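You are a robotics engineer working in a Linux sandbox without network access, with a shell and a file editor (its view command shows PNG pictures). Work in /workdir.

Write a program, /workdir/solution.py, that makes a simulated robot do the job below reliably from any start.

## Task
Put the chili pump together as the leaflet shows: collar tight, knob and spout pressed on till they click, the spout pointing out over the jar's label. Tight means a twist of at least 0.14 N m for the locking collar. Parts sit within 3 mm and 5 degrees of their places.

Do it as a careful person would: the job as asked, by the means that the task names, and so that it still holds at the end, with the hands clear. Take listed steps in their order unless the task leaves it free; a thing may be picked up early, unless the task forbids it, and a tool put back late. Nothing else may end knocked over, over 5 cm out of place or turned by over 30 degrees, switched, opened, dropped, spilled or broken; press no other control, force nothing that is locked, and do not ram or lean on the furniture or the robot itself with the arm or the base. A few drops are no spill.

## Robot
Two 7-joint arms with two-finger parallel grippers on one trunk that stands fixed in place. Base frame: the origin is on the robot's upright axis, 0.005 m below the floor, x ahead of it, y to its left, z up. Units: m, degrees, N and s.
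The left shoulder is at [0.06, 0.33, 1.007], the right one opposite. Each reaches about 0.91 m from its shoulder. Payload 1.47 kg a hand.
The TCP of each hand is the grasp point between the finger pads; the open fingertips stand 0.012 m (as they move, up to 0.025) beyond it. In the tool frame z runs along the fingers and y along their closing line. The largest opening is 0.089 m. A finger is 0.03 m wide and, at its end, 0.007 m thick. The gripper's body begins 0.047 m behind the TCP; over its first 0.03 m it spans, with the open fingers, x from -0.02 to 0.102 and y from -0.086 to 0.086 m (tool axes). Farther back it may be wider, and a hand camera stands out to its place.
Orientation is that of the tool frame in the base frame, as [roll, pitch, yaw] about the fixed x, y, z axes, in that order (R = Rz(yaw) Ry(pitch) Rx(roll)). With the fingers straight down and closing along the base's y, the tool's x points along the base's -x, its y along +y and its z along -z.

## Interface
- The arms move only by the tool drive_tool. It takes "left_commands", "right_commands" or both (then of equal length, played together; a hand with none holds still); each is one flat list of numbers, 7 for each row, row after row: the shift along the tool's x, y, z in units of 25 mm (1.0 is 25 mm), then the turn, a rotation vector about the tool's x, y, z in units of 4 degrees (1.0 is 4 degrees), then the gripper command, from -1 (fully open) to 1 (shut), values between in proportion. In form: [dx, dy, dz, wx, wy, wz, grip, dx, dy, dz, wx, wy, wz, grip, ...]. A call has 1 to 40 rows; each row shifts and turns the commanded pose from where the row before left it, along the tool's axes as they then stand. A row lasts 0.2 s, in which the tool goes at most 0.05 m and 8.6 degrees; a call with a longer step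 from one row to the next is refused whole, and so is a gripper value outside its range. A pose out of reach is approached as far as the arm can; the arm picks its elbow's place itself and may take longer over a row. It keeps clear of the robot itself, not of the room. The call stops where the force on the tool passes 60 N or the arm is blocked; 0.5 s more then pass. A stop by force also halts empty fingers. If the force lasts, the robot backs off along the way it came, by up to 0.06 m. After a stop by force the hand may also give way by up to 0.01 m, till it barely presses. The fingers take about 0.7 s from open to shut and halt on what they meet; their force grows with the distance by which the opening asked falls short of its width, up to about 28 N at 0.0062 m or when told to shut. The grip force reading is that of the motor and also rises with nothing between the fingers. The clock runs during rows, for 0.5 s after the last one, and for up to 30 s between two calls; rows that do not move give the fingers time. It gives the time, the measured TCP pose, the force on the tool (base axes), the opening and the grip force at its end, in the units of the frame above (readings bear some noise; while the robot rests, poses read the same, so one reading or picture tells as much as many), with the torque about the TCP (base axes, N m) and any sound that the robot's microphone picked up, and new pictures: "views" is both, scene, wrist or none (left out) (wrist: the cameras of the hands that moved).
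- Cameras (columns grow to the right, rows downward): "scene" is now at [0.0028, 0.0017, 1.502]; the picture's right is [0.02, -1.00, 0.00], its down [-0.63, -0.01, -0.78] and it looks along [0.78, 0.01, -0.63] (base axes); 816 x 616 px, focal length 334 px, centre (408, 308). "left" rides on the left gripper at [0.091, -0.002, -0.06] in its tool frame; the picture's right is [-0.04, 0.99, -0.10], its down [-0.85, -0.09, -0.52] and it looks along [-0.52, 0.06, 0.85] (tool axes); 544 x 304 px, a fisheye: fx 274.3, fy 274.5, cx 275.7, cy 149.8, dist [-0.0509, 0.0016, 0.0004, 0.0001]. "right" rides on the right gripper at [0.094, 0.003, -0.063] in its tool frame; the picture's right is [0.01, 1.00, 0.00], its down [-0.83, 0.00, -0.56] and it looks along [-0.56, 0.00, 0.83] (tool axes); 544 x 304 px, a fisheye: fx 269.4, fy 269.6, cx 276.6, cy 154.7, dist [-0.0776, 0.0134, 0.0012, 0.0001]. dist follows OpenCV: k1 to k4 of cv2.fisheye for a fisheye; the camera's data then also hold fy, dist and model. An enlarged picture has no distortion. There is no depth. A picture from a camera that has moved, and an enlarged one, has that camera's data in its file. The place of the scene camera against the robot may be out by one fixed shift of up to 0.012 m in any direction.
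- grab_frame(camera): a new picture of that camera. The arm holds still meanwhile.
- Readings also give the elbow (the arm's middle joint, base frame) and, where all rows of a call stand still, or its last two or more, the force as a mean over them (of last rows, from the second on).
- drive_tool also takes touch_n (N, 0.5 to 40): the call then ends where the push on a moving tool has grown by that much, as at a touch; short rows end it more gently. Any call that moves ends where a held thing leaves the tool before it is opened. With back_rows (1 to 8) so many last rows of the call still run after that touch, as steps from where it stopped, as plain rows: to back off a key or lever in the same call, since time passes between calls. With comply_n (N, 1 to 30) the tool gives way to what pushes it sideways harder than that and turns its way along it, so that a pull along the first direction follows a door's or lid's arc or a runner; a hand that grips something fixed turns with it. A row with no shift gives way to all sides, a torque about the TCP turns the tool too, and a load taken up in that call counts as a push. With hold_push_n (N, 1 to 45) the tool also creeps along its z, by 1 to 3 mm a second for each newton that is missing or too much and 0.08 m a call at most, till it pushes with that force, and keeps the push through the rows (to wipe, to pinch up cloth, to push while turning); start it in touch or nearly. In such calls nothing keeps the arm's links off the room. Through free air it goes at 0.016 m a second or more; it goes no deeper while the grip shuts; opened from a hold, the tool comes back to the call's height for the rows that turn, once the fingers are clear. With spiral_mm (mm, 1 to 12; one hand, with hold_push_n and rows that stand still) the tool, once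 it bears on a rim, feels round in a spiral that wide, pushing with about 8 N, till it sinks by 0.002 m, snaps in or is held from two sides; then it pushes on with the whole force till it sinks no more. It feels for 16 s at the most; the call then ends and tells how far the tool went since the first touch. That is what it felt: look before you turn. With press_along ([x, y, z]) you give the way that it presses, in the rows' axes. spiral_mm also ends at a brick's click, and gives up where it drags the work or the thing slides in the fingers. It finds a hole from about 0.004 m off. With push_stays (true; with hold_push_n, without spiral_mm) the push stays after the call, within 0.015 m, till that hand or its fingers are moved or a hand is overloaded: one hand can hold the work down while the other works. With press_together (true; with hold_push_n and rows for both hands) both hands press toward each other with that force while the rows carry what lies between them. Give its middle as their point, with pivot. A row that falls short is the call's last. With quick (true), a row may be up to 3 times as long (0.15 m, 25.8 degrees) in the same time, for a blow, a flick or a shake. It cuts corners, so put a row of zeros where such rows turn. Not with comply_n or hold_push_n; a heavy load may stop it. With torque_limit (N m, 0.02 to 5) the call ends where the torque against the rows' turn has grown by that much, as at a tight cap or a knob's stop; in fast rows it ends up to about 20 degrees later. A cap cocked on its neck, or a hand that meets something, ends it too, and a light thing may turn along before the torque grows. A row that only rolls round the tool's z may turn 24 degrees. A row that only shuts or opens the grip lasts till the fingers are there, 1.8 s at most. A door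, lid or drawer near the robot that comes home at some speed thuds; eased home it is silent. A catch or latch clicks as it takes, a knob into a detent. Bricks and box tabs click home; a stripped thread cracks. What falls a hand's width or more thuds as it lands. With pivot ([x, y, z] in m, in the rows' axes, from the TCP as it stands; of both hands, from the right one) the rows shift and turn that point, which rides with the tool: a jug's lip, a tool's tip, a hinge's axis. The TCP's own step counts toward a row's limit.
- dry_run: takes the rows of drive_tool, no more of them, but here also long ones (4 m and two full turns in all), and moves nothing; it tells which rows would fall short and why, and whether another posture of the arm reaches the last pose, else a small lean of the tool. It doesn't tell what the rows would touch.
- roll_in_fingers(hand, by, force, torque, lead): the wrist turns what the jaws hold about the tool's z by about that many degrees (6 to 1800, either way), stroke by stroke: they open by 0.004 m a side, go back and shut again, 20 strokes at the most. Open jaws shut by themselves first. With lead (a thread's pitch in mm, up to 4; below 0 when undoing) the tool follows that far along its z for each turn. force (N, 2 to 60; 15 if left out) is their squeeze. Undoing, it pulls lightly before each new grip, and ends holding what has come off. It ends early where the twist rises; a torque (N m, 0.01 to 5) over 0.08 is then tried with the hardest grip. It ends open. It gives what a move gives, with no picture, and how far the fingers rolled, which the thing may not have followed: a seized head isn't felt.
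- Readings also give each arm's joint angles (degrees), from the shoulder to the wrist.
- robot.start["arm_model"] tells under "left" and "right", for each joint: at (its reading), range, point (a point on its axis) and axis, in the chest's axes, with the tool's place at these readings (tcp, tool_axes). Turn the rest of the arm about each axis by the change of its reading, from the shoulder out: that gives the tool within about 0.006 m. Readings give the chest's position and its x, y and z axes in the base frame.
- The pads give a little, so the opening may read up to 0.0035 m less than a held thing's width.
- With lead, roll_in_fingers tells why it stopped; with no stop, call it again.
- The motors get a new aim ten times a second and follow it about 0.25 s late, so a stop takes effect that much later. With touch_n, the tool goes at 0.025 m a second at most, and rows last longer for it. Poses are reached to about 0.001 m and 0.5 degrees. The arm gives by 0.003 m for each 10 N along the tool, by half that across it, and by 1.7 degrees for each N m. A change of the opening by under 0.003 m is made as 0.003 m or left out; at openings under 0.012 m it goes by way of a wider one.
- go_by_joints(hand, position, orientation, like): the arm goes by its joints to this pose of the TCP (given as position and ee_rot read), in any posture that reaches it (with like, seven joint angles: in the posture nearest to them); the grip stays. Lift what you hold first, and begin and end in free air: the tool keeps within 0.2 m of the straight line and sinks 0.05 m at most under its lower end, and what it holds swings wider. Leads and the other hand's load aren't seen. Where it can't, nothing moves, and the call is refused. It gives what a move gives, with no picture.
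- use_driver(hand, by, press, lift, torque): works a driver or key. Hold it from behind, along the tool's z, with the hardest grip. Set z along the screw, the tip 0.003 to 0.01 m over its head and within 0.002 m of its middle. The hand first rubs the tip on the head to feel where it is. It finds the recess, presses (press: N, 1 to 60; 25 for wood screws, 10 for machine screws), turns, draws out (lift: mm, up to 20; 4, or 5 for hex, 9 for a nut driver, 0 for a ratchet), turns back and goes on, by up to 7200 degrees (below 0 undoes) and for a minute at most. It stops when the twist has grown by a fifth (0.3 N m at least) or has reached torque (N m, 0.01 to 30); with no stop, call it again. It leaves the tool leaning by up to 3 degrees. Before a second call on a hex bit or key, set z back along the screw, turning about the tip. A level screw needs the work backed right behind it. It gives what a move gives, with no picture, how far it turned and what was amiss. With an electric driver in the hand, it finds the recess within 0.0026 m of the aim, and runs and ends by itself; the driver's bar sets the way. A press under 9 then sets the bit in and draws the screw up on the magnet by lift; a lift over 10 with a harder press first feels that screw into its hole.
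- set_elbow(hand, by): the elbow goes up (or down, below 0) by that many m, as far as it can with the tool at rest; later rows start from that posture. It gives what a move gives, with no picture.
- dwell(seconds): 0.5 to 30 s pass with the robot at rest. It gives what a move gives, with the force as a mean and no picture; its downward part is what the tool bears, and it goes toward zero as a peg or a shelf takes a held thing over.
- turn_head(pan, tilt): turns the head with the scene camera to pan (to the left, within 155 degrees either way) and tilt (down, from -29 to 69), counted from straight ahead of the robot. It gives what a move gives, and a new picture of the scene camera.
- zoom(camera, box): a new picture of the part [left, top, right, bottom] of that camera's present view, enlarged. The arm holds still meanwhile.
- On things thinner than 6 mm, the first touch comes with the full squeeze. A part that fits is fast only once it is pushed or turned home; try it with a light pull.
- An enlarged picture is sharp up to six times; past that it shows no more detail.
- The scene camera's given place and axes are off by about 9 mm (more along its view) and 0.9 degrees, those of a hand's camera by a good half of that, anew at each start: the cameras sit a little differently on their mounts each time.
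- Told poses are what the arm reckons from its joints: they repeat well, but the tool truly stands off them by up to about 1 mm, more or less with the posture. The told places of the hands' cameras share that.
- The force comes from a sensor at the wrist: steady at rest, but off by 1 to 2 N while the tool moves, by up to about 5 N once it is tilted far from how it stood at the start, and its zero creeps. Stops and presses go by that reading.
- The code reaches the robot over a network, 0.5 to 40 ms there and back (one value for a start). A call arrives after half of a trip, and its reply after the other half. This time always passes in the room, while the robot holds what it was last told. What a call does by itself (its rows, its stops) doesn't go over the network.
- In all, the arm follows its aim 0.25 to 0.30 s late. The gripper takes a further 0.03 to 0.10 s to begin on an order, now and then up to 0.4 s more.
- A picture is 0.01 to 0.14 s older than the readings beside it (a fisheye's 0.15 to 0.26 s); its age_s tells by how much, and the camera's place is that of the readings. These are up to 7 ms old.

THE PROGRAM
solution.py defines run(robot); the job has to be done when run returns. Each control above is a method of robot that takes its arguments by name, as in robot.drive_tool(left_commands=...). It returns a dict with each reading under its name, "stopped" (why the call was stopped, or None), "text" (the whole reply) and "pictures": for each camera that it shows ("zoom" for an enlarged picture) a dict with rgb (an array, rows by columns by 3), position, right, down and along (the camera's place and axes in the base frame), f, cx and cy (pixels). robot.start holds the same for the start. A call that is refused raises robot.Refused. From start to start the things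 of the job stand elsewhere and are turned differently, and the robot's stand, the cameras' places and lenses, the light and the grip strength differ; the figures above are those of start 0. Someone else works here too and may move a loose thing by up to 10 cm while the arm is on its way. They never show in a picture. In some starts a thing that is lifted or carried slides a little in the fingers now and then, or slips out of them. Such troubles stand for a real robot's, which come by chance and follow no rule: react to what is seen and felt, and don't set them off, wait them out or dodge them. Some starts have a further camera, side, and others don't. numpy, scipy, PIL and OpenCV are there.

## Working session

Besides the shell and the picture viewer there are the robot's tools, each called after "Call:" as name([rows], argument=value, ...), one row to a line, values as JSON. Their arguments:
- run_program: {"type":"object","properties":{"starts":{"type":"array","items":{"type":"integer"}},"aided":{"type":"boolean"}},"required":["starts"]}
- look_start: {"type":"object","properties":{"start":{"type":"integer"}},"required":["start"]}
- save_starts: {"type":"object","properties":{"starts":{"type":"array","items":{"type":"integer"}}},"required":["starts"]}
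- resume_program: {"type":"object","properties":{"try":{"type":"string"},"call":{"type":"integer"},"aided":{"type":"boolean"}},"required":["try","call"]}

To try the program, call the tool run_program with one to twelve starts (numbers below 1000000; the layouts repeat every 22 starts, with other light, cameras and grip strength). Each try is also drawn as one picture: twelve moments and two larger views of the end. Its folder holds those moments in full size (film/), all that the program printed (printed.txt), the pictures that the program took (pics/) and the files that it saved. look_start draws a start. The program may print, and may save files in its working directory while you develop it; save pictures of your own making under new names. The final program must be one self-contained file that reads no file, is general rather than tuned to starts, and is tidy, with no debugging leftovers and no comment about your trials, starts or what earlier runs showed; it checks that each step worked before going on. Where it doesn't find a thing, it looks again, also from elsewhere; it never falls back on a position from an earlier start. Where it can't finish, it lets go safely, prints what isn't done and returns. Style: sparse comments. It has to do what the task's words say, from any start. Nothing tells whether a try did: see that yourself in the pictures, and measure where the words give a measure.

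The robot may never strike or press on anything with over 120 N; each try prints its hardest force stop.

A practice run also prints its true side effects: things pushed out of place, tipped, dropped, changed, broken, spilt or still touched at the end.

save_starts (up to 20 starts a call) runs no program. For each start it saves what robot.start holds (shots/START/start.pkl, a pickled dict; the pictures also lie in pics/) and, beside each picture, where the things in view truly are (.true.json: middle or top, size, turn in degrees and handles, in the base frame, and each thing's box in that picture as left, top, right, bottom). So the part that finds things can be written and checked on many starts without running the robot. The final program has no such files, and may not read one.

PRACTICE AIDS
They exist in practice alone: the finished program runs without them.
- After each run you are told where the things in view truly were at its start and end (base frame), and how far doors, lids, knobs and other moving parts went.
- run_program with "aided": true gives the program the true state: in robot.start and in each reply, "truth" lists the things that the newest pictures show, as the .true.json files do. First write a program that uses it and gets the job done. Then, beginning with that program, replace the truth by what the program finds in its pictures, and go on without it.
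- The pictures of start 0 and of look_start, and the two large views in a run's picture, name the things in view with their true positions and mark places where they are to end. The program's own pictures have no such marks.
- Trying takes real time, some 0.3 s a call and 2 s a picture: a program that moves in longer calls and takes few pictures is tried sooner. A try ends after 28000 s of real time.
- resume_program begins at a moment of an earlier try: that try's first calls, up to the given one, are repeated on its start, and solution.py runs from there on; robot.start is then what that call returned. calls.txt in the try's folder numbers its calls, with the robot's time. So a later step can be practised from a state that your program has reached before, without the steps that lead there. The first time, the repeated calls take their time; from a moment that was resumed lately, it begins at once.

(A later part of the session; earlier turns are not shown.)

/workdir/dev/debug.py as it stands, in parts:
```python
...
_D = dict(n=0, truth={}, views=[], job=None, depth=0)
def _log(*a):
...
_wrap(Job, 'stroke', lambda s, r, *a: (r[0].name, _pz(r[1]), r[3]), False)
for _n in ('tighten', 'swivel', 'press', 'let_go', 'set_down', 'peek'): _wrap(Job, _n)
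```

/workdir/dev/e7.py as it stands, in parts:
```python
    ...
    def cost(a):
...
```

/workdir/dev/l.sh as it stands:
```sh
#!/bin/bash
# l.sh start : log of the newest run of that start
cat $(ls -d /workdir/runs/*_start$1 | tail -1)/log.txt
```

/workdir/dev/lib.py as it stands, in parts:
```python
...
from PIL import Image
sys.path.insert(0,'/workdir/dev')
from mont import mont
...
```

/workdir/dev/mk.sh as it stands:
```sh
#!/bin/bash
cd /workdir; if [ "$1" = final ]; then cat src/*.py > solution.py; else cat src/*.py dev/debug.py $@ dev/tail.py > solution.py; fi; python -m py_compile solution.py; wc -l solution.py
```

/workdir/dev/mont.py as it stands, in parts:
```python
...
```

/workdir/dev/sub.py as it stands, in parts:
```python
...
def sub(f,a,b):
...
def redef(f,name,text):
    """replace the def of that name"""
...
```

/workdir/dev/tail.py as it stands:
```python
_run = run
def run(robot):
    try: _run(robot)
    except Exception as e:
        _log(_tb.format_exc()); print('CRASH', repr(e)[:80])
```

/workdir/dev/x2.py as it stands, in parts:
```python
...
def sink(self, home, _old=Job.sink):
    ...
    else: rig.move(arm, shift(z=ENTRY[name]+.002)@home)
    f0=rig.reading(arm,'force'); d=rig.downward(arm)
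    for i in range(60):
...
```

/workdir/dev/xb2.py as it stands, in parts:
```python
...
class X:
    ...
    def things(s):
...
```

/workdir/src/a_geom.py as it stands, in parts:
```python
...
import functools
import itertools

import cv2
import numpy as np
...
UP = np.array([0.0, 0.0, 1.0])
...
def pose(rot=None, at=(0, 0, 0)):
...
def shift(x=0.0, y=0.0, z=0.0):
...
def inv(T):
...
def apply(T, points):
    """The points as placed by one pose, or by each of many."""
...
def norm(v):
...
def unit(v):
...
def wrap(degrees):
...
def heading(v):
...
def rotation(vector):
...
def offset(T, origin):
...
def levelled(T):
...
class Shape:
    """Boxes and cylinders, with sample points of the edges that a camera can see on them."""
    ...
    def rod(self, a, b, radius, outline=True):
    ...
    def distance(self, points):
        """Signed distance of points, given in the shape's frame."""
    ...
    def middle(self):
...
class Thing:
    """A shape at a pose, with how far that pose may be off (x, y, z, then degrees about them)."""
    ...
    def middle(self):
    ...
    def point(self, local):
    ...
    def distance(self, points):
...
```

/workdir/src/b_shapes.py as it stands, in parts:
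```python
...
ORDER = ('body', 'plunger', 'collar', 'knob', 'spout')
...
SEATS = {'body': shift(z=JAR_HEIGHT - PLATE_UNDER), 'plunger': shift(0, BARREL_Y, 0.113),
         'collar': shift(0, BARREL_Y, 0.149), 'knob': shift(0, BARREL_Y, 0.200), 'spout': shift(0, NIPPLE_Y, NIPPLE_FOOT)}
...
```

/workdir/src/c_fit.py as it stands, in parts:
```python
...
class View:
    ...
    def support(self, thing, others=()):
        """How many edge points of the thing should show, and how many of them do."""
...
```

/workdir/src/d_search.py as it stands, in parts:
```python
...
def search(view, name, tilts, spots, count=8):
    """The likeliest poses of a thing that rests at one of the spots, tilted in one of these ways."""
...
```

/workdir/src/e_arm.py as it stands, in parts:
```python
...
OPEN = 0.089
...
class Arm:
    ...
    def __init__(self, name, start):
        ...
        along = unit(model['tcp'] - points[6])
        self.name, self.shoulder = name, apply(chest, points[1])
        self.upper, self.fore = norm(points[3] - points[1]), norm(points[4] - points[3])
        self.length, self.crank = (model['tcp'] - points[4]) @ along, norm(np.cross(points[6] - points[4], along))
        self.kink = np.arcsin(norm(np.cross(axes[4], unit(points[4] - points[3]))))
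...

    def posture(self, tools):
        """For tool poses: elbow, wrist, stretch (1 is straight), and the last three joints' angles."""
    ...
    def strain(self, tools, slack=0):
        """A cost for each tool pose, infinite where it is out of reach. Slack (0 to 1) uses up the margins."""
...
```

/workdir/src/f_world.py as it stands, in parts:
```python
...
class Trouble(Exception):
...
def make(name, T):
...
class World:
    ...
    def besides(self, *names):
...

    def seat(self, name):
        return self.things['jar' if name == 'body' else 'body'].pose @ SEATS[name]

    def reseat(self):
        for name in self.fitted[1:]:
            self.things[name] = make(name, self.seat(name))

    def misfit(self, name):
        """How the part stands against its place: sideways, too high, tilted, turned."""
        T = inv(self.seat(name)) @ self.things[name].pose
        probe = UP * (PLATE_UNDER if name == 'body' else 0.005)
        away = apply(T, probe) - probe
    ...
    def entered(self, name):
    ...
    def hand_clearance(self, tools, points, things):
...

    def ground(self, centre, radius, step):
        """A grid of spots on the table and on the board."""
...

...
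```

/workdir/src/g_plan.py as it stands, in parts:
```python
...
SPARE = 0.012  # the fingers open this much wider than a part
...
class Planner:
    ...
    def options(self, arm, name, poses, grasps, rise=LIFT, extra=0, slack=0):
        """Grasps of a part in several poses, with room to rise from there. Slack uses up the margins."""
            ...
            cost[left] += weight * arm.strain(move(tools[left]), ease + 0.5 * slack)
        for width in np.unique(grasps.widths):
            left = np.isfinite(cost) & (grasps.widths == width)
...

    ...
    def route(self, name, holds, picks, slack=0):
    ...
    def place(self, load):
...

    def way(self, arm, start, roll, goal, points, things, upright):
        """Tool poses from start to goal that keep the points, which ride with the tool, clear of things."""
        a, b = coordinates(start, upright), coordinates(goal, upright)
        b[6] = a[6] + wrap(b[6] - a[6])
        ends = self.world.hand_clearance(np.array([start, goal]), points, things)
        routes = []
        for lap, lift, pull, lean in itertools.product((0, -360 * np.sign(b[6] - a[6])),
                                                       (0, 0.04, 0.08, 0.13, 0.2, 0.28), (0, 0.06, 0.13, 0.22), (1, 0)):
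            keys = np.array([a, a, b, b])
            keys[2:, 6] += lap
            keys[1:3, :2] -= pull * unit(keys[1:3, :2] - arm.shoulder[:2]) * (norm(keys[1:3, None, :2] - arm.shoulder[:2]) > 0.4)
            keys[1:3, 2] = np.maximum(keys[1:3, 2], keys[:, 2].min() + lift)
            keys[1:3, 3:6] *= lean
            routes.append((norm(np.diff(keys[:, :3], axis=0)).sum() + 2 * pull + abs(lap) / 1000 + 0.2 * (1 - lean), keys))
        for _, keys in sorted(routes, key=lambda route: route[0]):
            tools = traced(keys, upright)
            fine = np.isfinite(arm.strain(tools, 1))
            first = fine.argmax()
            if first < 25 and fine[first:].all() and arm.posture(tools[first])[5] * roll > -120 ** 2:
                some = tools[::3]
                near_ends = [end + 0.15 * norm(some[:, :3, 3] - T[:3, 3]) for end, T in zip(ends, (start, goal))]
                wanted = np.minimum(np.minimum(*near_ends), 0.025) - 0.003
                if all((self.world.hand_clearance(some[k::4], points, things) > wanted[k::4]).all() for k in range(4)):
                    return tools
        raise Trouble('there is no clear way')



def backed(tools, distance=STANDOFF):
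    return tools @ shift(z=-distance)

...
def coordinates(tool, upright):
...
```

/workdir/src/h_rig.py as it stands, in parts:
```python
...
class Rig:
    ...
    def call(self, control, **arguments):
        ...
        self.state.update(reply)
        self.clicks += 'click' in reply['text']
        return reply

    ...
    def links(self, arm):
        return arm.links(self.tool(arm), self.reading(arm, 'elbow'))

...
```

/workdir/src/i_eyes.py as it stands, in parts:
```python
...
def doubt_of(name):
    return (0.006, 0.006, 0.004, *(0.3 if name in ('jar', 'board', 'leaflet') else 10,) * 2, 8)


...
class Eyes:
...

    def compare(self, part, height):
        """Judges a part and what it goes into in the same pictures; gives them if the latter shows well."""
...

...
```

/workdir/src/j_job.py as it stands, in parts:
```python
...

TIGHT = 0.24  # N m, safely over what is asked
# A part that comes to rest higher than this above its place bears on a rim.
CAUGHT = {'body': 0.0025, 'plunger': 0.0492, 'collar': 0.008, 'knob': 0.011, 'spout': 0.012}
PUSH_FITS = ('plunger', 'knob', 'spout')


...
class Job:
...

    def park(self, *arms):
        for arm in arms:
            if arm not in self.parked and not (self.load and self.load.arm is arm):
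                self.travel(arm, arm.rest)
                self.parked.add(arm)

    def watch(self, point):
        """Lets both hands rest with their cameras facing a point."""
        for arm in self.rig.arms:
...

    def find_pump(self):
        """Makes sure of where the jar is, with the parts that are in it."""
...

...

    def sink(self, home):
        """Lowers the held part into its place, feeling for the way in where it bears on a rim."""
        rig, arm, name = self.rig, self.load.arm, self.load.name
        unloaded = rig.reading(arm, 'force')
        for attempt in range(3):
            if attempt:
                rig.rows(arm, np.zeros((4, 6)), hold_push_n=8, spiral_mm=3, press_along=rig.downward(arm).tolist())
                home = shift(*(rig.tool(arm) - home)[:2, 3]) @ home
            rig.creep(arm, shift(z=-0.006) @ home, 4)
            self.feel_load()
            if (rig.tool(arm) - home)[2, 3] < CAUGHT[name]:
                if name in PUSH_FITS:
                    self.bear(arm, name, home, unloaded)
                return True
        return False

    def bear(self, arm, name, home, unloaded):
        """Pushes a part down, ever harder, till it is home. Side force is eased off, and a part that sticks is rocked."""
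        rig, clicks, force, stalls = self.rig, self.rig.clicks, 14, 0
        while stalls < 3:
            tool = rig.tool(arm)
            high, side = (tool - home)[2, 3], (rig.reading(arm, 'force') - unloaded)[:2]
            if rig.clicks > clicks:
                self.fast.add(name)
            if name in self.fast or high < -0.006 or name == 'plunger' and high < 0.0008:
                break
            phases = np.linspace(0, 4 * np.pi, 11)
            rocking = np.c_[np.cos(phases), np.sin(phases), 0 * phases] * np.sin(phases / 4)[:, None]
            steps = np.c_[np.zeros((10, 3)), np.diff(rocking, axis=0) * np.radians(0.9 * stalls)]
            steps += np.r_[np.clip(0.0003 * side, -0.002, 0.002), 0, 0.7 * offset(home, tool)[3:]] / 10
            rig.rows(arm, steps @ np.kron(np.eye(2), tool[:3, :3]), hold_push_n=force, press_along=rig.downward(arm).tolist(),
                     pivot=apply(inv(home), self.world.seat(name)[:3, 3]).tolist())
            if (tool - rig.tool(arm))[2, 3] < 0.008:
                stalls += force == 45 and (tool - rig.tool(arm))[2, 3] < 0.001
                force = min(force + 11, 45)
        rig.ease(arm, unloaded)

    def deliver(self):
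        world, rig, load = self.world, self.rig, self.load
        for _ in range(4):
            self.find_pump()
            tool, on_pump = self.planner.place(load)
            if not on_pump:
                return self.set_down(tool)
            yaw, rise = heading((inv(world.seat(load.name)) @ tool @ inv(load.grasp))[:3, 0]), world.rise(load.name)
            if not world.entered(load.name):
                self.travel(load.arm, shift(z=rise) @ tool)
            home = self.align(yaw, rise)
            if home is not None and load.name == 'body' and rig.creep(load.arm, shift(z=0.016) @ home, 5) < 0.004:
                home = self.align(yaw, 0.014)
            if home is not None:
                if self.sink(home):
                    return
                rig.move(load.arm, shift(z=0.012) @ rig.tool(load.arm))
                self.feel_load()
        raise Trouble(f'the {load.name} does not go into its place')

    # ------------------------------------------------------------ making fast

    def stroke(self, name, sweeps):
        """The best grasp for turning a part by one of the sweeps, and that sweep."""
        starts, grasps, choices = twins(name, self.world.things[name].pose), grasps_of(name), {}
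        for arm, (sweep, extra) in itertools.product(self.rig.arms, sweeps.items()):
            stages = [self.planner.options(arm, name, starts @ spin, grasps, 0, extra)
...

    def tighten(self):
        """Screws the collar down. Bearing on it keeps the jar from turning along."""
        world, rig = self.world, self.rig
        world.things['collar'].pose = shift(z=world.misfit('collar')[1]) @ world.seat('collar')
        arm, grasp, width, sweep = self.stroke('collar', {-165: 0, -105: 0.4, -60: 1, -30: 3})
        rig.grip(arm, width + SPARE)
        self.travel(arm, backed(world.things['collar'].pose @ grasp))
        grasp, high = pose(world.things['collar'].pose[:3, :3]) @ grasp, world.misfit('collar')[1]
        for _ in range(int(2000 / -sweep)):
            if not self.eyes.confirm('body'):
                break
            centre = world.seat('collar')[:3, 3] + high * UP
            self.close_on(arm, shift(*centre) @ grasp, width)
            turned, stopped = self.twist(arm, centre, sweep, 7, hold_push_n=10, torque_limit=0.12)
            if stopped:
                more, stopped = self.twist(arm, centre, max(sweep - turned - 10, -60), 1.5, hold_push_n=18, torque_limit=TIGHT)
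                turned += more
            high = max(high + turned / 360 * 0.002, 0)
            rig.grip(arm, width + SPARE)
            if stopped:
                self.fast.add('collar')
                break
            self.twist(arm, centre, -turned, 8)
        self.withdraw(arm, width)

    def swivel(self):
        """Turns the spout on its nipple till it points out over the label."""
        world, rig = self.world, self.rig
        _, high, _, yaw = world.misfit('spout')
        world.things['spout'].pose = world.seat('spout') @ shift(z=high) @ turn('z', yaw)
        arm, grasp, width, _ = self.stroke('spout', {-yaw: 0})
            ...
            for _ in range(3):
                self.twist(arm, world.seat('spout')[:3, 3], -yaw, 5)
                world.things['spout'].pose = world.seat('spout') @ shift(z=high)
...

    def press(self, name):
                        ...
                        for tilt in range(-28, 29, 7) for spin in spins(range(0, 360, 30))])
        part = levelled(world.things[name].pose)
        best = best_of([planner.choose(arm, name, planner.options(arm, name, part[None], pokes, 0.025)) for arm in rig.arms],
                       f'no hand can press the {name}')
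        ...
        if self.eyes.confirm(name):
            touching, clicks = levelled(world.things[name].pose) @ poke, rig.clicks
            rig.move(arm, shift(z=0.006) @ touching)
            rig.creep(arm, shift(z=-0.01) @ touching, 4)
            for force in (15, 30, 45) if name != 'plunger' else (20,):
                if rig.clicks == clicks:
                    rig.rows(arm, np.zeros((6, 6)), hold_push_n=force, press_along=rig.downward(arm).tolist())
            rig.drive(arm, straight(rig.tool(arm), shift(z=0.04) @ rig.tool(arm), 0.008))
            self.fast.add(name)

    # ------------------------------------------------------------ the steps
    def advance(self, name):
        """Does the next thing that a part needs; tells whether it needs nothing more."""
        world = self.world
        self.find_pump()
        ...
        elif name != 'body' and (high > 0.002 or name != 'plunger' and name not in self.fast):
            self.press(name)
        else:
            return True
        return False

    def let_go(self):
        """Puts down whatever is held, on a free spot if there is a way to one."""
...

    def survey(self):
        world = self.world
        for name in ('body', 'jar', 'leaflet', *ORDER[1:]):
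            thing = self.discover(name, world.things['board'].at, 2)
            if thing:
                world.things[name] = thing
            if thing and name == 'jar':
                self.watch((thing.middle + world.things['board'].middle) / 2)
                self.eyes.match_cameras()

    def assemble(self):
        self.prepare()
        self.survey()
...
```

View /workdir/view/a.png

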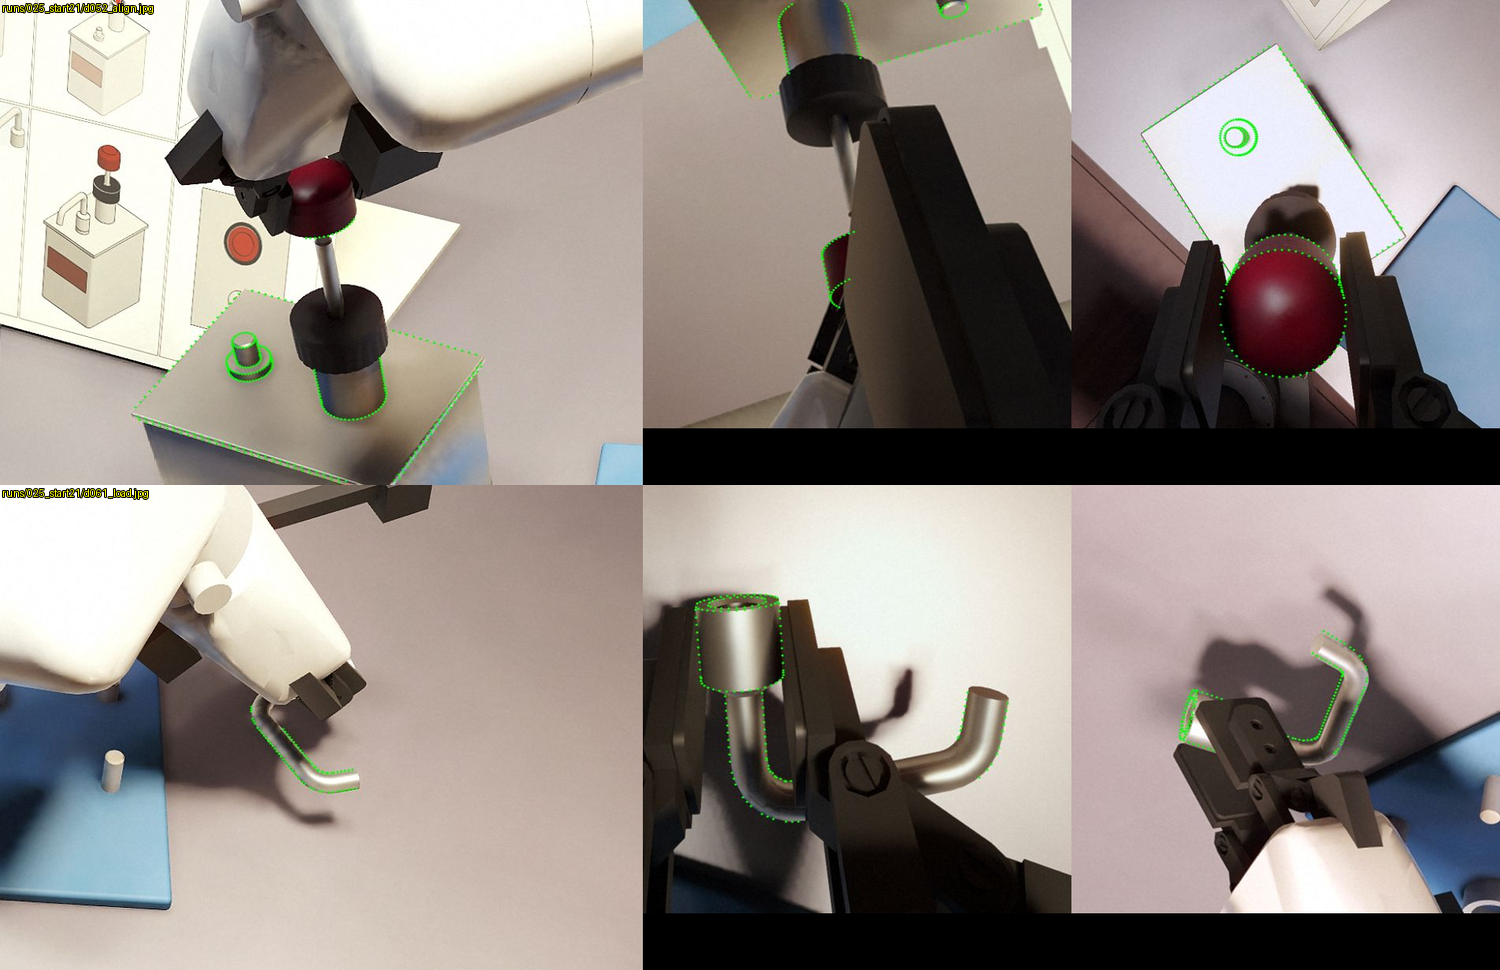

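```bash
cd /workdir/dev; cat > /tmp/e.py <<'EOF'
import sys; sys.path.insert(0,'/workdir/dev')
from sub import *
sub('h_',"self.clicks += 'click' in reply['text']","self.clicks += bool(re.search('heard.*(click|snap)', reply['text']))")
sub('a_',"import itertools\n","import itertools\nimport re\n")
sub('i_',"0.3 if name in ('jar', 'board', 'leaflet') else 10","10 if name in ORDER else 0.3")
sub('i_','''    def compare(self''','''    def hidden(self, name):
        thing = self.world.things[name]
        showing = sum(view.support(thing, self.world.besides())[0] for view in self.close_views(thing))
        return showing < 0.2 * len(thing.shape.edges)

    def compare(self''')
redef('h_','creep','''
    def creep(self, arm, goal, force, pace=0.003):
        """Goes slowly toward the goal till something resists with that force; tells the distance left."""
        left = np.inf
        for _ in range(6):
            stopped = self.drive(arm, straight(self.tool(arm), goal, pace), touch_n=force)
            before, left = left, norm(self.tool(arm)[:3, 3] - goal[:3, 3])
            if not stopped or before - left < 0.001:
                break
        return left

    def push(self, arm, force, steps=np.zeros((6, 6)), **options):
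        """Plays steps while bearing down."""
        return self.rows(arm, steps, hold_push_n=force, press_along=(-self.tool(arm)[2, :3]).tolist(), **options)

    def torque(self, arm, centre):
        """The twist on the hand about the upright through a point."""
        return (self.reading(arm, 'torque') + np.cross(self.tool(arm)[:3, 3] - centre, self.reading(arm, 'force')))[2]

    def twist(self, arm, centre, degrees, force=0, **options):
        """Turns the hand about the upright through a point; tells whether it was stopped."""
        tool, count = self.tool(arm), int(abs(degrees) / 7) + 1
        steps = [np.r_[0, 0, 0, np.radians(degrees / count) * tool[2, :3]]] * count + [np.zeros(6)] * 2
        options['pivot'] = apply(inv(tool), centre).tolist()
        return self.push(arm, force, steps, **options) if force else self.rows(arm, steps, **options)
''')
redef('h_','ease','')
redef('h_','downward','')
redef('j_','twist','')
redef('j_','park','''
    def park(self, *arms):
        for arm in arms:
            if arm not in self.parked and not (self.load and self.load.arm is arm):
                self.travel(arm, arm.rest)
                self.rig.grip(arm, OPEN)
                self.parked.add(arm)
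''')
redef('j_','find_pump','''
    def find_jar(self):
        self.find('jar')
        for side in (0.15, -0.15, 0):
            if self.eyes.read_label():
                return
            self.peek(self.world.things['jar'].point((0, side, 0)))
        del self.world.things['jar']
        raise Trouble('the label was not seen')

    def find_pump(self):
        """Makes sure of where the jar is, with the parts that are in it."""
        world, eyes = self.world, self.eyes
        name = 'body' if world.fitted else 'jar'
        if not (eyes.confirm(name) or self.load and eyes.hidden(name)):
            self.park(*self.rig.arms)
            if not world.fitted:
                self.find_jar()
            elif not eyes.confirm('body'):
                last = {part: world.things.pop(part) for part in ('jar', *world.fitted)}
                pump = self.discover('pump', last['jar'].at)
                world.things.update(last)
                if not pump:
                    raise Trouble('the jar was not found')
                world.things['body'] = make('body', pump.pose @ SEATS['body'])
        world.reseat()
''')
redef('f_','reseat','''
    def reseat(self):
        """The jar and the fitted parts go by where the body was seen."""
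        for name in self.fitted[1:]:
            self.things[name] = make(name, self.seat(name))
        if self.fitted:
            self.things['jar'] = make('jar', self.things['body'].pose @ inv(SEATS['body']))
''')
redef('j_','survey','''
    def survey(self):
        world = self.world
        for name in ('body', 'jar', 'leaflet', *ORDER[1:]):
            thing = self.discover(name, world.things['board'].at, 2)
            if thing:
                world.things[name] = thing
            if thing and name == 'jar':
                self.watch((thing.middle + world.things['board'].middle) / 2 + 0.04 * UP)
                self.eyes.match_cameras()
        self.find_jar()
''')
redef('j_','sink','''
    def sink(self, home):
        """Lowers the held part into its place, feeling for the way in where it bears on a rim."""
        rig, arm, name = self.rig, self.load.arm, self.load.name
        unloaded = rig.reading(arm, 'force')
        for attempt in range(3):
            if attempt:
                rig.push(arm, 8, spiral_mm=3)
                home = shift(*(rig.tool(arm) - home)[:2, 3]) @ home
            rig.creep(arm, shift(z=-0.006) @ home, 3.5, 0.002)
            self.feel_load()
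            if (rig.tool(arm) - home)[2, 3] < CAUGHT[name]:
                if name == 'plunger':
                    self.bear(arm, name, home, unloaded)
                return True
        return False
''')
redef('j_','bear','''
    def bear(self, arm, name, home, unloaded):
        """Pushes a part down, ever harder, till it is home. Side force is eased off, and a part that sticks is rocked."""
        rig, clicks, force, stalls = self.rig, self.rig.clicks, 13, 0
        phases = np.linspace(0, 4 * np.pi, 11)
        rocking = np.diff(np.c_[np.cos(phases), np.sin(phases), 0 * phases] * np.sin(phases / 4)[:, None], axis=0)
        while stalls < 3 and rig.clicks == clicks:
            tool = rig.tool(arm)
            high, side = (tool - home)[2, 3], (rig.reading(arm, 'force') - unloaded)[:2]
            if high < (0.0015 if name == 'plunger' else -0.006):
                break
            steps = np.c_[0 * rocking, np.radians(0.7 * stalls + (name == 'plunger')) * rocking]
            steps += np.r_[np.clip(0.0003 * side, -0.002, 0.002), -0.005 * stalls, 0.7 * offset(home, tool)[3:]] / len(steps)
            rig.push(arm, force, steps @ np.kron(np.eye(2), tool[:3, :3]),
                     pivot=apply(inv(home), self.world.seat(name)[:3, 3]).tolist())
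            sunk = (tool - rig.tool(arm))[2, 3]
            stalls += force == 45 and sunk < 0.001
            force = min(force + 8 * (sunk < 0.005), 45)
        rig.push(arm, max(1, unloaded[2] + 1))
''')
redef('j_','tighten','''
    def tighten(self):
        """Screws the collar down, then nips it up. Bearing on it keeps the jar from turning along."""
        world, rig = self.world, self.rig
        high, snug = world.misfit('collar')[1], False
        collar = world.things['collar'] = make('collar', shift(z=high) @ world.seat('collar'))
        arm, grasp, width, sweep = self.stroke('collar', {-165: 0, -105: 0.4, -60: 1, -30: 3})
        rig.grip(arm, width + SPARE)
        self.travel(arm, backed(collar.pose @ grasp))
        for _ in range(int(2000 / -sweep)):
            if 'collar' in self.fast or not self.eyes.confirm('body'):
                break
            collar.pose = pose(collar.pose[:3, :3], world.seat('collar')[:3, 3] + high * UP)
            unloaded, zero = rig.reading(arm, 'force'), rig.torque(arm, collar.at)
            self.close_on(arm, collar.pose @ grasp, width)
            if snug:
                for _ in range(14):
                    rig.twist(arm, collar.at, -2, 16)
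                    if rig.torque(arm, collar.at) - zero > TIGHT:
                        self.fast.add('collar')
                        break
                snug = False
            else:
                snug = rig.twist(arm, collar.at, sweep, 10, torque_limit=0.12)
                high = max(high + sweep / 360 * PITCH, 0)
            rig.push(arm, max(1, unloaded[2] + 1))
            rig.grip(arm, width + SPARE)
            rig.twist(arm, collar.at, wrap(heading((collar.pose @ grasp @ inv(rig.tool(arm)))[:3, 0])))
        self.withdraw(arm, width)
''')
sub('j_',"self.twist(arm, world.seat('spout')[:3, 3], -yaw, 5)","rig.twist(arm, world.seat('spout')[:3, 3], -yaw)")
sub('j_','''            touching, clicks = levelled(world.things[name].pose) @ poke, rig.clicks
            rig.move(arm, shift(z=0.006) @ touching)
            rig.creep(arm, shift(z=-0.01) @ touching, 4)
            for force in (15, 30, 45) if name != 'plunger' else (20,):
                if rig.clicks == clicks:
                    rig.rows(arm, np.zeros((6, 6)), hold_push_n=force, press_along=rig.downward(arm).tolist())
            rig.drive(arm, straight(rig.tool(arm), shift(z=0.04) @ rig.tool(arm), 0.008))
            self.fast.add(name)
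''','''            touching, unloaded = levelled(world.things[name].pose) @ poke, rig.reading(arm, 'force')
            rig.move(arm, shift(z=0.008) @ touching)
            rig.creep(arm, shift(z=-0.01) @ touching, 4)
            self.bear(arm, name, shift(z=-high) @ rig.tool(arm), unloaded)
            rig.drive(arm, straight(rig.tool(arm), shift(z=0.04) @ rig.tool(arm), 0.008))
''')
sub('j_',"        part = levelled(world.things[name].pose)\n","        part, high = levelled(world.things[name].pose), world.misfit(name)[1]\n")
sub('j_',"PUSH_FITS = ('plunger', 'knob', 'spout')\n","")
sub('j_',"TIGHT = 0.24  # N m, safely over what is asked\n","TIGHT = 0.24  # N m, safely over what is asked\nPITCH = 0.002\n")
sub('j_',"'knob': 0.011, 'spout': 0.012","'knob': 0.007, 'spout': 0.007")
sub('j_','''            self.press(name)
        else:
            return True
        return False''','''            self.press(name)
        else:
            return True
        if self.rig.clicks > clicks and name != 'collar':
            self.fast.add(name)
        return False''')
sub('j_','''needs nothing more."""
        world = self.world''','''needs nothing more."""
        world, clicks = self.world, self.rig.clicks''')
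sub('/workdir/dev/debug.py',"for _n in ('tighten',","for _n in ('bear', 'tighten',")
EOF
python /tmp/e.py
cat > x4.py <<'EOF'

def _tr(n):
    t=_D['truth'].get(n); return t and f"{n} {t['centre']} y{t['yaw']} t{t['tilt']}"
def install(self,name):
    for _ in range(6):
        if self.advance(name): return self.world.fitted.append(name)
    raise Trouble('x')
Job.install=install
def assemble(self,_old=Job.assemble):
    _old(self); rig,world=self.rig,self.world
    _log('EXP swivel after snap'); world.fitted.remove('spout')
    arm, grasp, width, _ = self.stroke('spout', {-15: 0})
    rig.grip(arm, width + SPARE); T=world.things['spout'].pose; self.travel(arm, backed(T @ grasp)); z=rig.torque(arm,T[:3,3]); self.close_on(arm,T@grasp,width)
    for i in range(7):
        rig.twist(arm,T[:3,3],-2,12); _log('EXP',round(rig.torque(arm,T[:3,3])-z,3),_tr('spout'),_tr('body'))
    rig.push(arm,1); self.withdraw(arm,width); self.find_pump()
    arm, grasp, width, _ = self.stroke('collar', {-60: 0})
    rig.grip(arm, width + SPARE); T=world.things['collar'].pose; self.travel(arm, backed(T @ grasp)); z=rig.torque(arm,T[:3,3]); self.close_on(arm,T@grasp,width)
    for i in range(15):
        rig.twist(arm,T[:3,3],-4,20); _log('EXP',round(rig.torque(arm,T[:3,3])-z,3),_tr('collar'),_tr('body'))
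    rig.push(arm,1); self.withdraw(arm,width)
Job.assemble=assemble
EOF
./mk.sh dev/x4.py
```

```text
1984 solution.py
```

Call:
run_program(starts=[21], aided=true)

```text
start 21: the program ran to its end; ended at 593 s after 447 calls; force stops 0; side effects: chili spout is still touched; picture: runs/026_start21/film.png
truly, at the start (base frame, m): pump jar middle [0.64, 0.215, 0.804], turned 158.0 degrees; pump body middle [0.632, 0.038, 0.832], turned -133.0 degrees; pump plunger middle [0.67, -0.069, 0.801], turned -78.0 degrees; locking collar middle [0.57, -0.038, 0.761], turned 44.0 degrees; plunger knob middle [0.692, -0.13, 0.763], turned 62.0 degrees; pump spout middle [0.614, -0.248, 0.75], turned 115.0 degrees
truly, at the end (base frame, m): pump jar middle [0.641, 0.215, 0.804], turned 157.0 degrees; pump body middle [0.641, 0.215, 0.839], turned 157.0 degrees; pump plunger middle [0.631, 0.192, 0.92], turned -71.0 degrees; locking collar middle [0.631, 0.192, 0.916], turned 57.0 degrees; plunger knob middle [0.631, 0.192, 0.97], turned 39.0 degrees; pump spout middle [0.614, -0.248, 0.784], turned 115.0 degrees; pump parts board middle [0.627, -0.045, 0.758], turned -95.0 degrees
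Stopped: the jar was not found.
Not done: spout.
```

```bash
cd /workdir; dev/l.sh 21 > /tmp/l; grep "advance ->\|TROUB\|heard\|push_n': 16" /tmp/l | cut -c1-200; awk '/advance spout/{f=1} f' /tmp/l | cut -c1-200 | grep -v "best_guess\|travel\|pick w\|place w\|push_n': 12\|push_n': 20" | sed -n 1,120p
```

```text
 131.4  advance -> ('body', False, array([0.0001, 0.0005, 0.1548, 0.1477])) 6.5s
 131.4  advance -> ('body', True, array([ 0.0005,  0.001 ,  0.458 , -0.083 ])) 0.8s
 184.6  advance -> ('plunger', False, array([ 0.0031, -0.0004,  1.7588,  0.    ])) 2.8s
 184.6  advance -> ('plunger', True, array([ 0.0002, -0.0008,  0.6599,  0.    ])) 0.7s
 225.3  advance -> ('collar', False, array([0.0016, 0.0052, 0.0444, 0.    ])) 3.2s
 365.5    . l 3 {'hold_push_n': 16} [0.6317, 0.1924, 0.9321] [180.0, -0.3, 66.4] F [-2.8, 0.3, 14.2] Mz 0.05 w 0.0439
 366.6    . l 3 {'hold_push_n': 16} [0.632, 0.1925, 0.932] [-180.0, -0.4, 64.5] F [-0.5, 0.5, 15.4] Mz 0.18 w 0.0439
 367.8    . l 3 {'hold_push_n': 16} [0.6321, 0.1925, 0.932] [-180.0, -0.4, 62.9] F [-3.5, 0.6, 15.6] Mz 0.2 w 0.0439
 368.9    . l 3 {'hold_push_n': 16} [0.6322, 0.1925, 0.9319] [180.0, -0.4, 60.6] F [-3.8, 0.7, 15.2] Mz 0.22 w 0.0439
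 370.1    . l 3 {'hold_push_n': 16} [0.6324, 0.1925, 0.9319] [180.0, -0.4, 58.8] F [-3.0, 1.1, 15.3] Mz 0.24 w 0.0439
 377.3  advance -> ('collar', False, array([ 0.    , -0.    ,  0.3342,  0.    ])) 14.3s
 377.3  advance -> ('collar', True, array([ 0.0002, -0.0005,  0.4587,  0.    ])) 0.9s
 425.6  advance -> ('knob', False, array([0.0004, 0.0016, 0.3855, 0.    ])) 3.3s
 463.5     . l 10 {'hold_push_n': np.int64(37)} [0.6327, 0.1932, 1.0054] [179.8, -0.1, -22.9] F [-3.4, 1.2, 36.4] Mz -0.03 w 0.0 heard: snap
 467.2  advance -> ('knob', False, array([0.0002, 0.0044, 0.3395, 0.    ])) 1.4s
 467.2  advance -> ('knob', True, array([0.0007, 0.0013, 0.2405, 0.    ])) 0.8s
 491.9   TROUBLE in advance the jar was not found
 467.2  advance spout
 467.2   check -> body 0.90 [0.6405 0.2169 0.755 ] lean 0.0@116 x@157.4 err [-0.5  1.9 -3. ] true yaw 157.0 tilt 0 d059 0.3s
 467.2   check -> spout 0.88 [ 0.6526 -0.2684  0.7538] lean 98.6@107 x@115.8 err [ 1.3 -0.1 -1.4] true yaw 115.0 tilt 99 d060 0.1s
 467.2   pick -> ('left', np.float64(5.51), '[ 0.6444 -0.2429  0.7708] lean 141.4@-71 x@-74.3', '[0.6347 0.2572 0.896 ] lean 120.0@-23 x@157.4') 6.8s
 476.7   . l 2  [0.6295, 0.194, 1.0441] [179.5, 1.7, -22.9] F [0.0, -0.3, -0.3] Mz -0.01 w 0.0341
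 484.2    . l 35  [0.6318, -0.2072, 0.8181] [-178.4, -38.5, -74.3] F [-0.1, -0.3, 0.1] Mz 0.01 w 0.0341
 484.2   check -> spout 0.85 [ 0.6518 -0.2693  0.754 ] lean 99.0@107 x@115.1 err [ 0.5 -1.1 -1.5] true yaw 115.0 tilt 99 d061 0.2s
 485.8   . l 4  [0.6361, -0.2227, 0.7973] [-177.9, -39.0, -74.6] F [0.0, 0.0, 0.1] Mz 0.0 w 0.0341
 489.0   . l 13 {'touch_n': 5} [0.6435, -0.2433, 0.7702] [-177.9, -39.0, -74.6] F [0.2, -0.2, -0.2] Mz -0.01 w 0.0341
 490.1   . l 2  [0.6435, -0.2433, 0.7704] [-178.0, -39.0, -74.6] F [-0.1, -0.2, 0.1] Mz 0.0 w 0.0221
 491.9   . l 6  [0.644, -0.2431, 0.8051] [-177.9, -39.0, -74.6] F [0.0, -0.1, -0.3] Mz 0.0 w 0.0221
 491.9   look_at_load -> 0.67 [ 0.6524 -0.2691  0.7888] lean 98.5@107 x@117.8 err [ 1.1 -0.8 -0.6] true yaw 115.0 tilt 99 d062 0.2s
 491.9   check -> body 0.00 [0.6405 0.2169 0.755 ] lean 0.0@-64 x@157.4 err [-0.5  1.9 -3. ] true yaw 157.0 tilt 0 d063 0.2s
 491.9   check -> body 0.00 [0.6405 0.2169 0.755 ] lean 0.0@-64 x@157.4 err [-0.5  1.9 -3. ] true yaw 157.0 tilt 0 d064 0.2s
 491.9   peek 
 491.9   check -> pump 0.33 [0.5912 0.0198 0.7503] lean 0.0@-101 x@-6.9  d065 0.3s
 491.9   TROUBLE in advance the jar was not found
```

```bash
cd /workdir; python dev/mont.py view/a.png 1 1300 runs/026_start21/d063* runs/026_start21/d059*;  awk '$1>345 && $1<378' /tmp/l | cut -c1-200
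```

```text
 350.2    . l 26  [0.6313, 0.1926, 0.9314] [-179.6, -0.7, 68.3] F [0.2, 0.1, -0.3] Mz 0.0 w 0.0559
 350.2    check -> body 0.88 [0.6392 0.217  0.7566] lean 0.0@111 x@157.9 err [ 0.2  1.  -1.4] true yaw 158.0 tilt 0 d043 0.3s
 351.5    . l 2 {'touch_n': 5} [0.6302, 0.1938, 0.9325] [-179.8, -0.2, 68.3] F [0.2, -0.1, -0.2] Mz 0.0 w 0.0559
 352.9    . l 2  [0.6303, 0.1938, 0.9327] [-179.8, -0.3, 68.3] F [0.1, -0.1, 0.0] Mz 0.0 w 0.0427
 355.8    . l 26 {'hold_push_n': 10, 'torque_limit': 0.12} [0.6308, 0.1927, 0.9324] [-179.8, -0.3, -6.7] F [-0.4, -0.3, 0.9] Mz -0.15 w 0.0427 stopped in row 13 (left hand): the torque grew by the amo
 357.6    . l 6 {'hold_push_n': 1} [0.6308, 0.1927, 0.9324] [-179.8, -0.3, -6.7] F [0.8, 0.1, 0.3] Mz -0.15 w 0.0427
 358.8    . l 2  [0.6308, 0.1927, 0.9324] [-179.8, -0.3, -6.2] F [-0.2, 0.2, 0.1] Mz 0.0 w 0.0559
 361.9    . l 13  [0.6317, 0.1948, 0.9322] [180.0, -0.3, 67.9] F [0.0, 0.4, -0.1] Mz 0.0 w 0.0559
 361.9    check -> body 0.90 [0.6394 0.2163 0.7569] lean 0.0@97 x@158.9 err [ 0.4  0.3 -1.1] true yaw 159.0 tilt 0 d044 0.3s
 363.2    . l 2 {'touch_n': 5} [0.6304, 0.1925, 0.9321] [-179.9, -0.3, 68.4] F [-0.3, 0.3, -0.1] Mz 0.0 w 0.0559
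 364.3    . l 2  [0.6304, 0.1925, 0.9321] [-179.9, -0.3, 68.4] F [0.2, 0.3, -0.1] Mz -0.01 w 0.0439
 365.5    . l 3 {'hold_push_n': 16} [0.6317, 0.1924, 0.9321] [180.0, -0.3, 66.4] F [-2.8, 0.3, 14.2] Mz 0.05 w 0.0439
 366.6    . l 3 {'hold_push_n': 16} [0.632, 0.1925, 0.932] [-180.0, -0.4, 64.5] F [-0.5, 0.5, 15.4] Mz 0.18 w 0.0439
 367.8    . l 3 {'hold_push_n': 16} [0.6321, 0.1925, 0.932] [-180.0, -0.4, 62.9] F [-3.5, 0.6, 15.6] Mz 0.2 w 0.0439
 368.9    . l 3 {'hold_push_n': 16} [0.6322, 0.1925, 0.9319] [180.0, -0.4, 60.6] F [-3.8, 0.7, 15.2] Mz 0.22 w 0.0439
 370.1    . l 3 {'hold_push_n': 16} [0.6324, 0.1925, 0.9319] [180.0, -0.4, 58.8] F [-3.0, 1.1, 15.3] Mz 0.24 w 0.0439
 371.9    . l 6 {'hold_push_n': 1} [0.6312, 0.1926, 0.9321] [-179.9, -0.3, 58.4] F [1.8, 0.0, 1.8] Mz 0.04 w 0.0439
 373.0    . l 2  [0.63, 0.1924, 0.931] [-179.9, -0.3, 58.4] F [-0.2, -0.1, 0.0] Mz 0.0 w 0.0559
 374.4    . l 4  [0.63, 0.1924, 0.9309] [-179.9, -0.3, 68.0] F [-0.1, 0.3, -0.1] Mz 0.0 w 0.0559
 375.3    . l 2  [0.63, 0.1924, 0.9309] [-179.9, -0.3, 68.0] F [0.1, 0.0, -0.3] Mz 0.0 w 0.06
 377.3    . l 7  [0.6305, 0.1924, 0.9908] [-179.9, -0.3, 68.1] F [-0.2, -0.2, 0.0] Mz -0.01 w 0.06
 377.3  advance -> ('collar', False, array([ 0.    , -0.    ,  0.3342,  0.    ])) 14.3s
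 377.3  advance collar
 377.3   check -> body 0.88 [0.6409 0.2163 0.7567] lean 0.0@108 x@157.3 err [-0.1  1.3 -1.3] true yaw 157.0 tilt 0 d045 0.3s
 377.3   check -> collar 0.92 [0.631  0.1927 0.9046] lean 0.0@-171 x@158.2 err [ 0.   0.7 -1.9] true yaw 57.0 tilt 0 d046 0.3s
 377.3  advance -> ('collar', True, array([ 0.0002, -0.0005,  0.4587,  0.    ])) 0.9s
 377.3  advance knob
 377.3   check -> body 0.87 [0.641  0.2164 0.7568] lean 0.0@101 x@157.4 err [-0.   1.4 -1.2] true yaw 157.0 tilt 0 d047 0.3s
 377.3   check -> knob 0.90 [ 0.6927 -0.1284  0.7498] lean 0.0@-168 x@-0.0 err [ 0.7  1.6 -2.2] true yaw 62.0 tilt 0 d048 0.3s
 377.3   pick w048
 377.3   pick -> ('right', np.float64(1.17), '[ 0.6915 -0.1305  0.7811] lean 150.0@60 x@60.0', '[0.6294 0.1918 0.9881] lean 150.0@37 x@37.4') 0.8s
```

View /workdir/view/a.png

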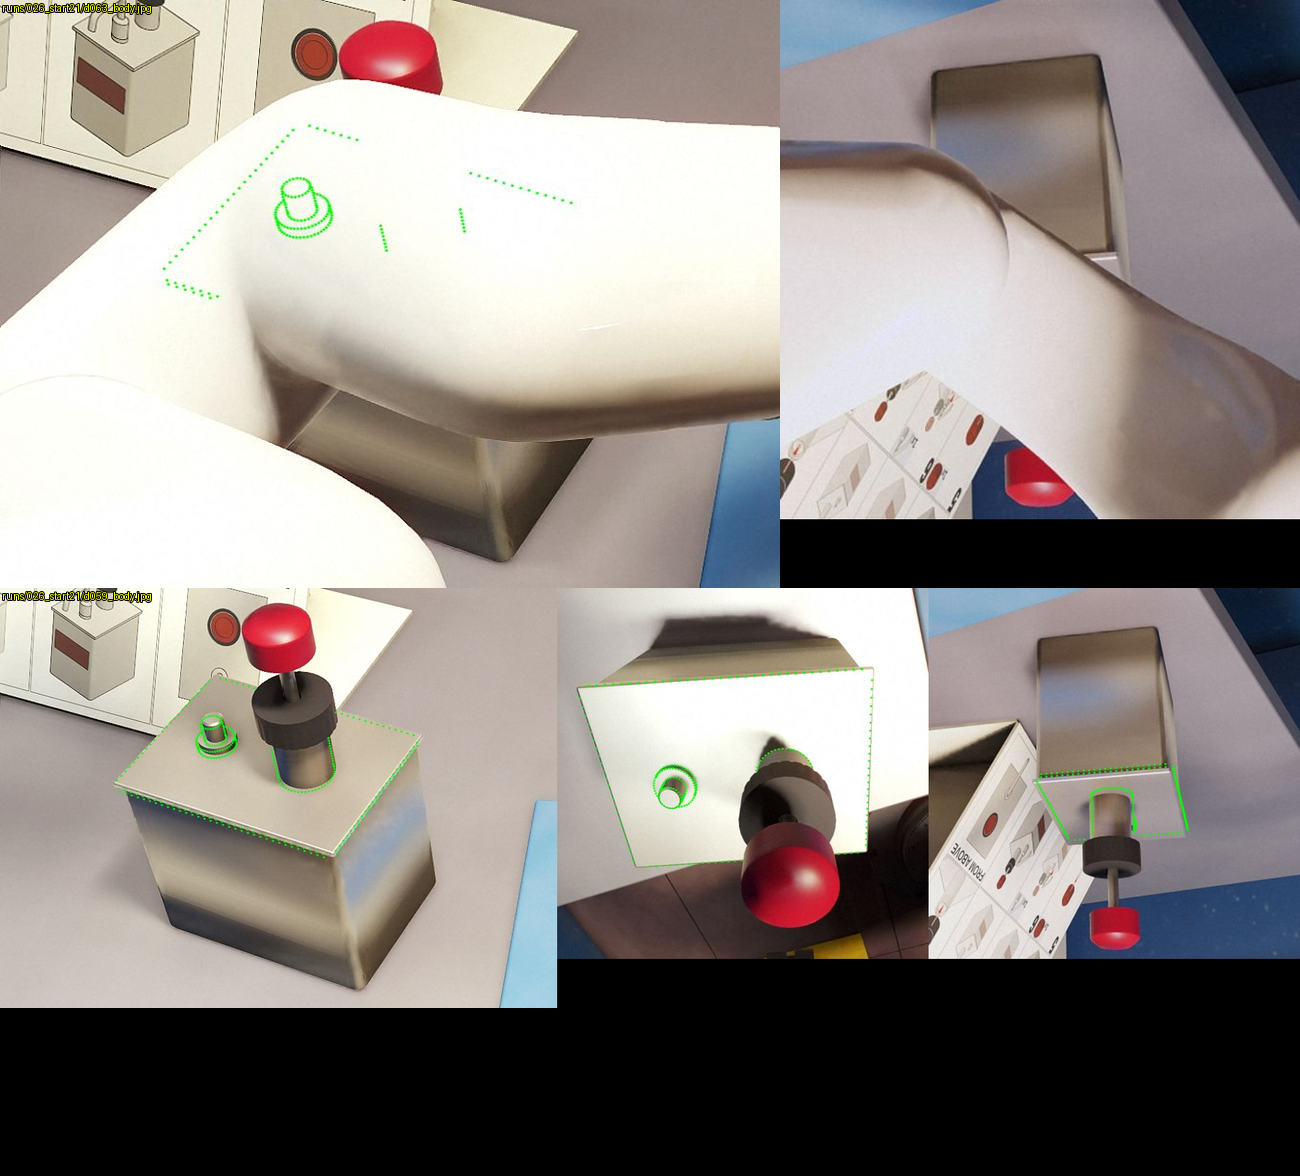

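```bash
cd /workdir/dev; python - <<'EOF'
import pickle,numpy as np
np.set_printoptions(precision=3,suppress=True)
m=pickle.load(open('../shots/0/start.pkl','rb'))['arm_model']['left']
p=np.array(m['point']);a=np.array(m['axis']);print(m.keys());print(np.c_[p,a,m['at']]); print(m['tcp'])
EOF
cat > /tmp/e.py <<'EOF'
import sys; sys.path.insert(0,'/workdir/dev')
from sub import *
redef('i_','hidden','')
sub('j_','''        name = 'body' if world.fitted else 'jar'
        if not (eyes.confirm(name) or self.load and eyes.hidden(name)):''','''        if not eyes.confirm('body' if world.fitted else 'jar'):''')
redef('e_','links','''
    def links(self, angles):
        """The upper arm and the forearm at these joint angles."""
        T, joints, axes = self.chest, [], []
        for point, axis, change in zip(self.points, self.axes, np.radians(angles - self.angles)):
            joints.append(apply(T, point))
            axes.append(T[:3, :3] @ axis)
            T = T @ pose(rotation(change * axis), point) @ shift(*-point)
        bends = [joints[k] + axes[k] * (axes[k] @ (joints[3] - joints[k])) for k in (2, 4)]
        spine, shape = [joints[1], bends[0], joints[3], bends[1], joints[4]], Shape(1)
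        for a, b, radius in zip(spine, spine[1:], (0.09, 0.07, 0.07, 0.07)):
            shape.rod(a + 0.05 * unit(a - b), b + 0.05 * unit(b - a), radius, False)
        return Thing(self.name + ' arm', shape, np.eye(4))
''')
sub('e_',"        self.name, self.shoulder = name, apply(chest, points[1])\n","        self.name, self.shoulder = name, apply(chest, points[1])\n        self.chest, self.points, self.axes, self.angles = chest, points, axes, np.array(model['at'])\n")
sub('h_',"arm.links(self.tool(arm), self.reading(arm, 'elbow'))","arm.links(self.reading(arm, 'joint angles'))")
sub('f_','''    def ground(self''','''    def forearm_clear(self, arm, tools, things):
        elbow, wrist = arm.posture(tools)[:2]
        points = np.stack([wrist + share * (elbow - wrist) - 0.03 * UP for share in (0, 0.15, 0.3, 0.45)], 1)
        return np.all([thing.distance(points.reshape(-1, 3)).reshape(-1, 4) > 0.055 for thing in things], axis=(0, 2))

    def ground(self''')
sub('g_','''        for width in np.unique(grasps.widths):''','''        cost[left] += np.where(self.world.forearm_clear(arm, tools[left], self.world.tall(name)), 0, np.inf)
        for width in np.unique(grasps.widths):''')
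sub('f_','''    def seat(self''','''    def tall(self, *names):
        return [thing for thing in self.besides(*names) if thing.middle[2] + thing.shape.radius > self.level + 0.13]

    def seat(self''')
redef('g_','way','''
    def way(self, arm, start, roll, goal, points, things, upright):
        """Tool poses from start to goal that keep the points, which ride with the tool, clear of things."""
        a, b = coordinates(start, upright), coordinates(goal, upright)
        b[6] = a[6] + wrap(b[6] - a[6])
        ends = self.world.hand_clearance(np.array([start, goal]), points, things)
        low = min(a[2], b[2])
        safe = max(min(max(a[2], b[2]), self.world.level + 0.3) - low, 0)  # things may have been moved meanwhile
        routes = []
        for lap, lift, pull, lean in itertools.product((0, -360 * np.sign(b[6] - a[6])), (safe, 0, 0.04, 0.08, 0.13, 0.2, 0.28),
                                                       (0, 0.06, 0.13, 0.22), (1, 0)):
            keys = np.array([a, a, b, b])
            keys[2:, 6] += lap
            keys[1:3, :2] -= pull * unit(keys[1:3, :2] - arm.shoulder[:2]) * (norm(keys[1:3, None, :2] - arm.shoulder[:2]) > 0.4)
            keys[1:3, 2] = np.maximum(keys[1:3, 2], low + lift)
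            keys[1:3, 3:6] *= lean
            detour = 2 * pull + abs(lap) / 1000 + 0.2 * (1 - lean) + 1.2 * max(safe - lift, 0)
            routes.append((norm(np.diff(keys[:, :3], axis=0)).sum() + detour, keys))
        for _, keys in sorted(routes, key=lambda route: route[0]):
            tools = traced(keys, upright)
            fine = np.isfinite(arm.strain(tools, 1)) & self.world.forearm_clear(arm, tools, things)
            first = fine.argmax()
            if first < 25 and fine[first:].all() and arm.posture(tools[first])[5] * roll > -120 ** 2:
                some = tools[::3]
                near_ends = [end + 0.15 * norm(some[:, :3, 3] - T[:3, 3]) for end, T in zip(ends, (start, goal))]
                wanted = np.minimum(np.minimum(*near_ends), 0.025) - 0.003
                if all((self.world.hand_clearance(some[k::4], points, things) > wanted[k::4]).all() for k in range(4)):
                    return tools
        raise Trouble('there is no clear way')
''')
sub('g_',"clear way')\n\n\n\n","clear way')\n\n\n")
redef('j_','deliver','''
    def deliver(self):
        world, rig, load = self.world, self.rig, self.load
        for attempt in range(5):
            if attempt:
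                self.find_pump()
            tool, on_pump = self.planner.place(load)
            if not on_pump:
                return self.set_down(tool)
            yaw, rise = heading((inv(world.seat(load.name)) @ tool @ inv(load.grasp))[:3, 0]), world.rise(load.name)
            if load.name == 'spout' and not attempt:
                with contextlib.suppress(Trouble):
                    self.travel(load.arm, shift(z=0.12) @ tool)  # for a look before going down beside the knob
                continue
            if not world.entered(load.name):
                self.travel(load.arm, shift(z=rise) @ tool)
            home = self.align(yaw, rise)
            if home is not None and load.name == 'body' and rig.creep(load.arm, shift(z=0.016) @ home, 5) < 0.004:
                home = self.align(yaw, 0.014)
            if home is not None:
                if self.sink(home):
                    return
                rig.move(load.arm, shift(z=0.012) @ rig.tool(load.arm))
                self.feel_load()
        raise Trouble(f'the {load.name} does not go into its place')
''')
EOF
python /tmp/e.py; ./mk.sh dev/x4.py
```

```text
dict_keys(['at', 'range', 'point', 'axis', 'slides', 'tcp', 'tool_axes'])
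[[   0.06     0.33     0.       0.       0.      -1.      71.98 ]
 [   0.06     0.33     0.       0.951    0.309    0.     -26.45 ]
 [   0.02     0.454    0.262    0.138   -0.424   -0.895  -41.84 ]
 [   0.064    0.432    0.28     0.524    0.798   -0.297  121.81 ]
 [   0.359    0.241    0.287   -0.787    0.587    0.19   -17.56 ]
 [   0.359    0.241    0.287    0.598    0.802   -0.001   79.02 ]
 [   0.419    0.196    0.19     0.       0.001    1.    -143.26 ]]
[0.4195, 0.1954, 0.0405]
2003 solution.py
```

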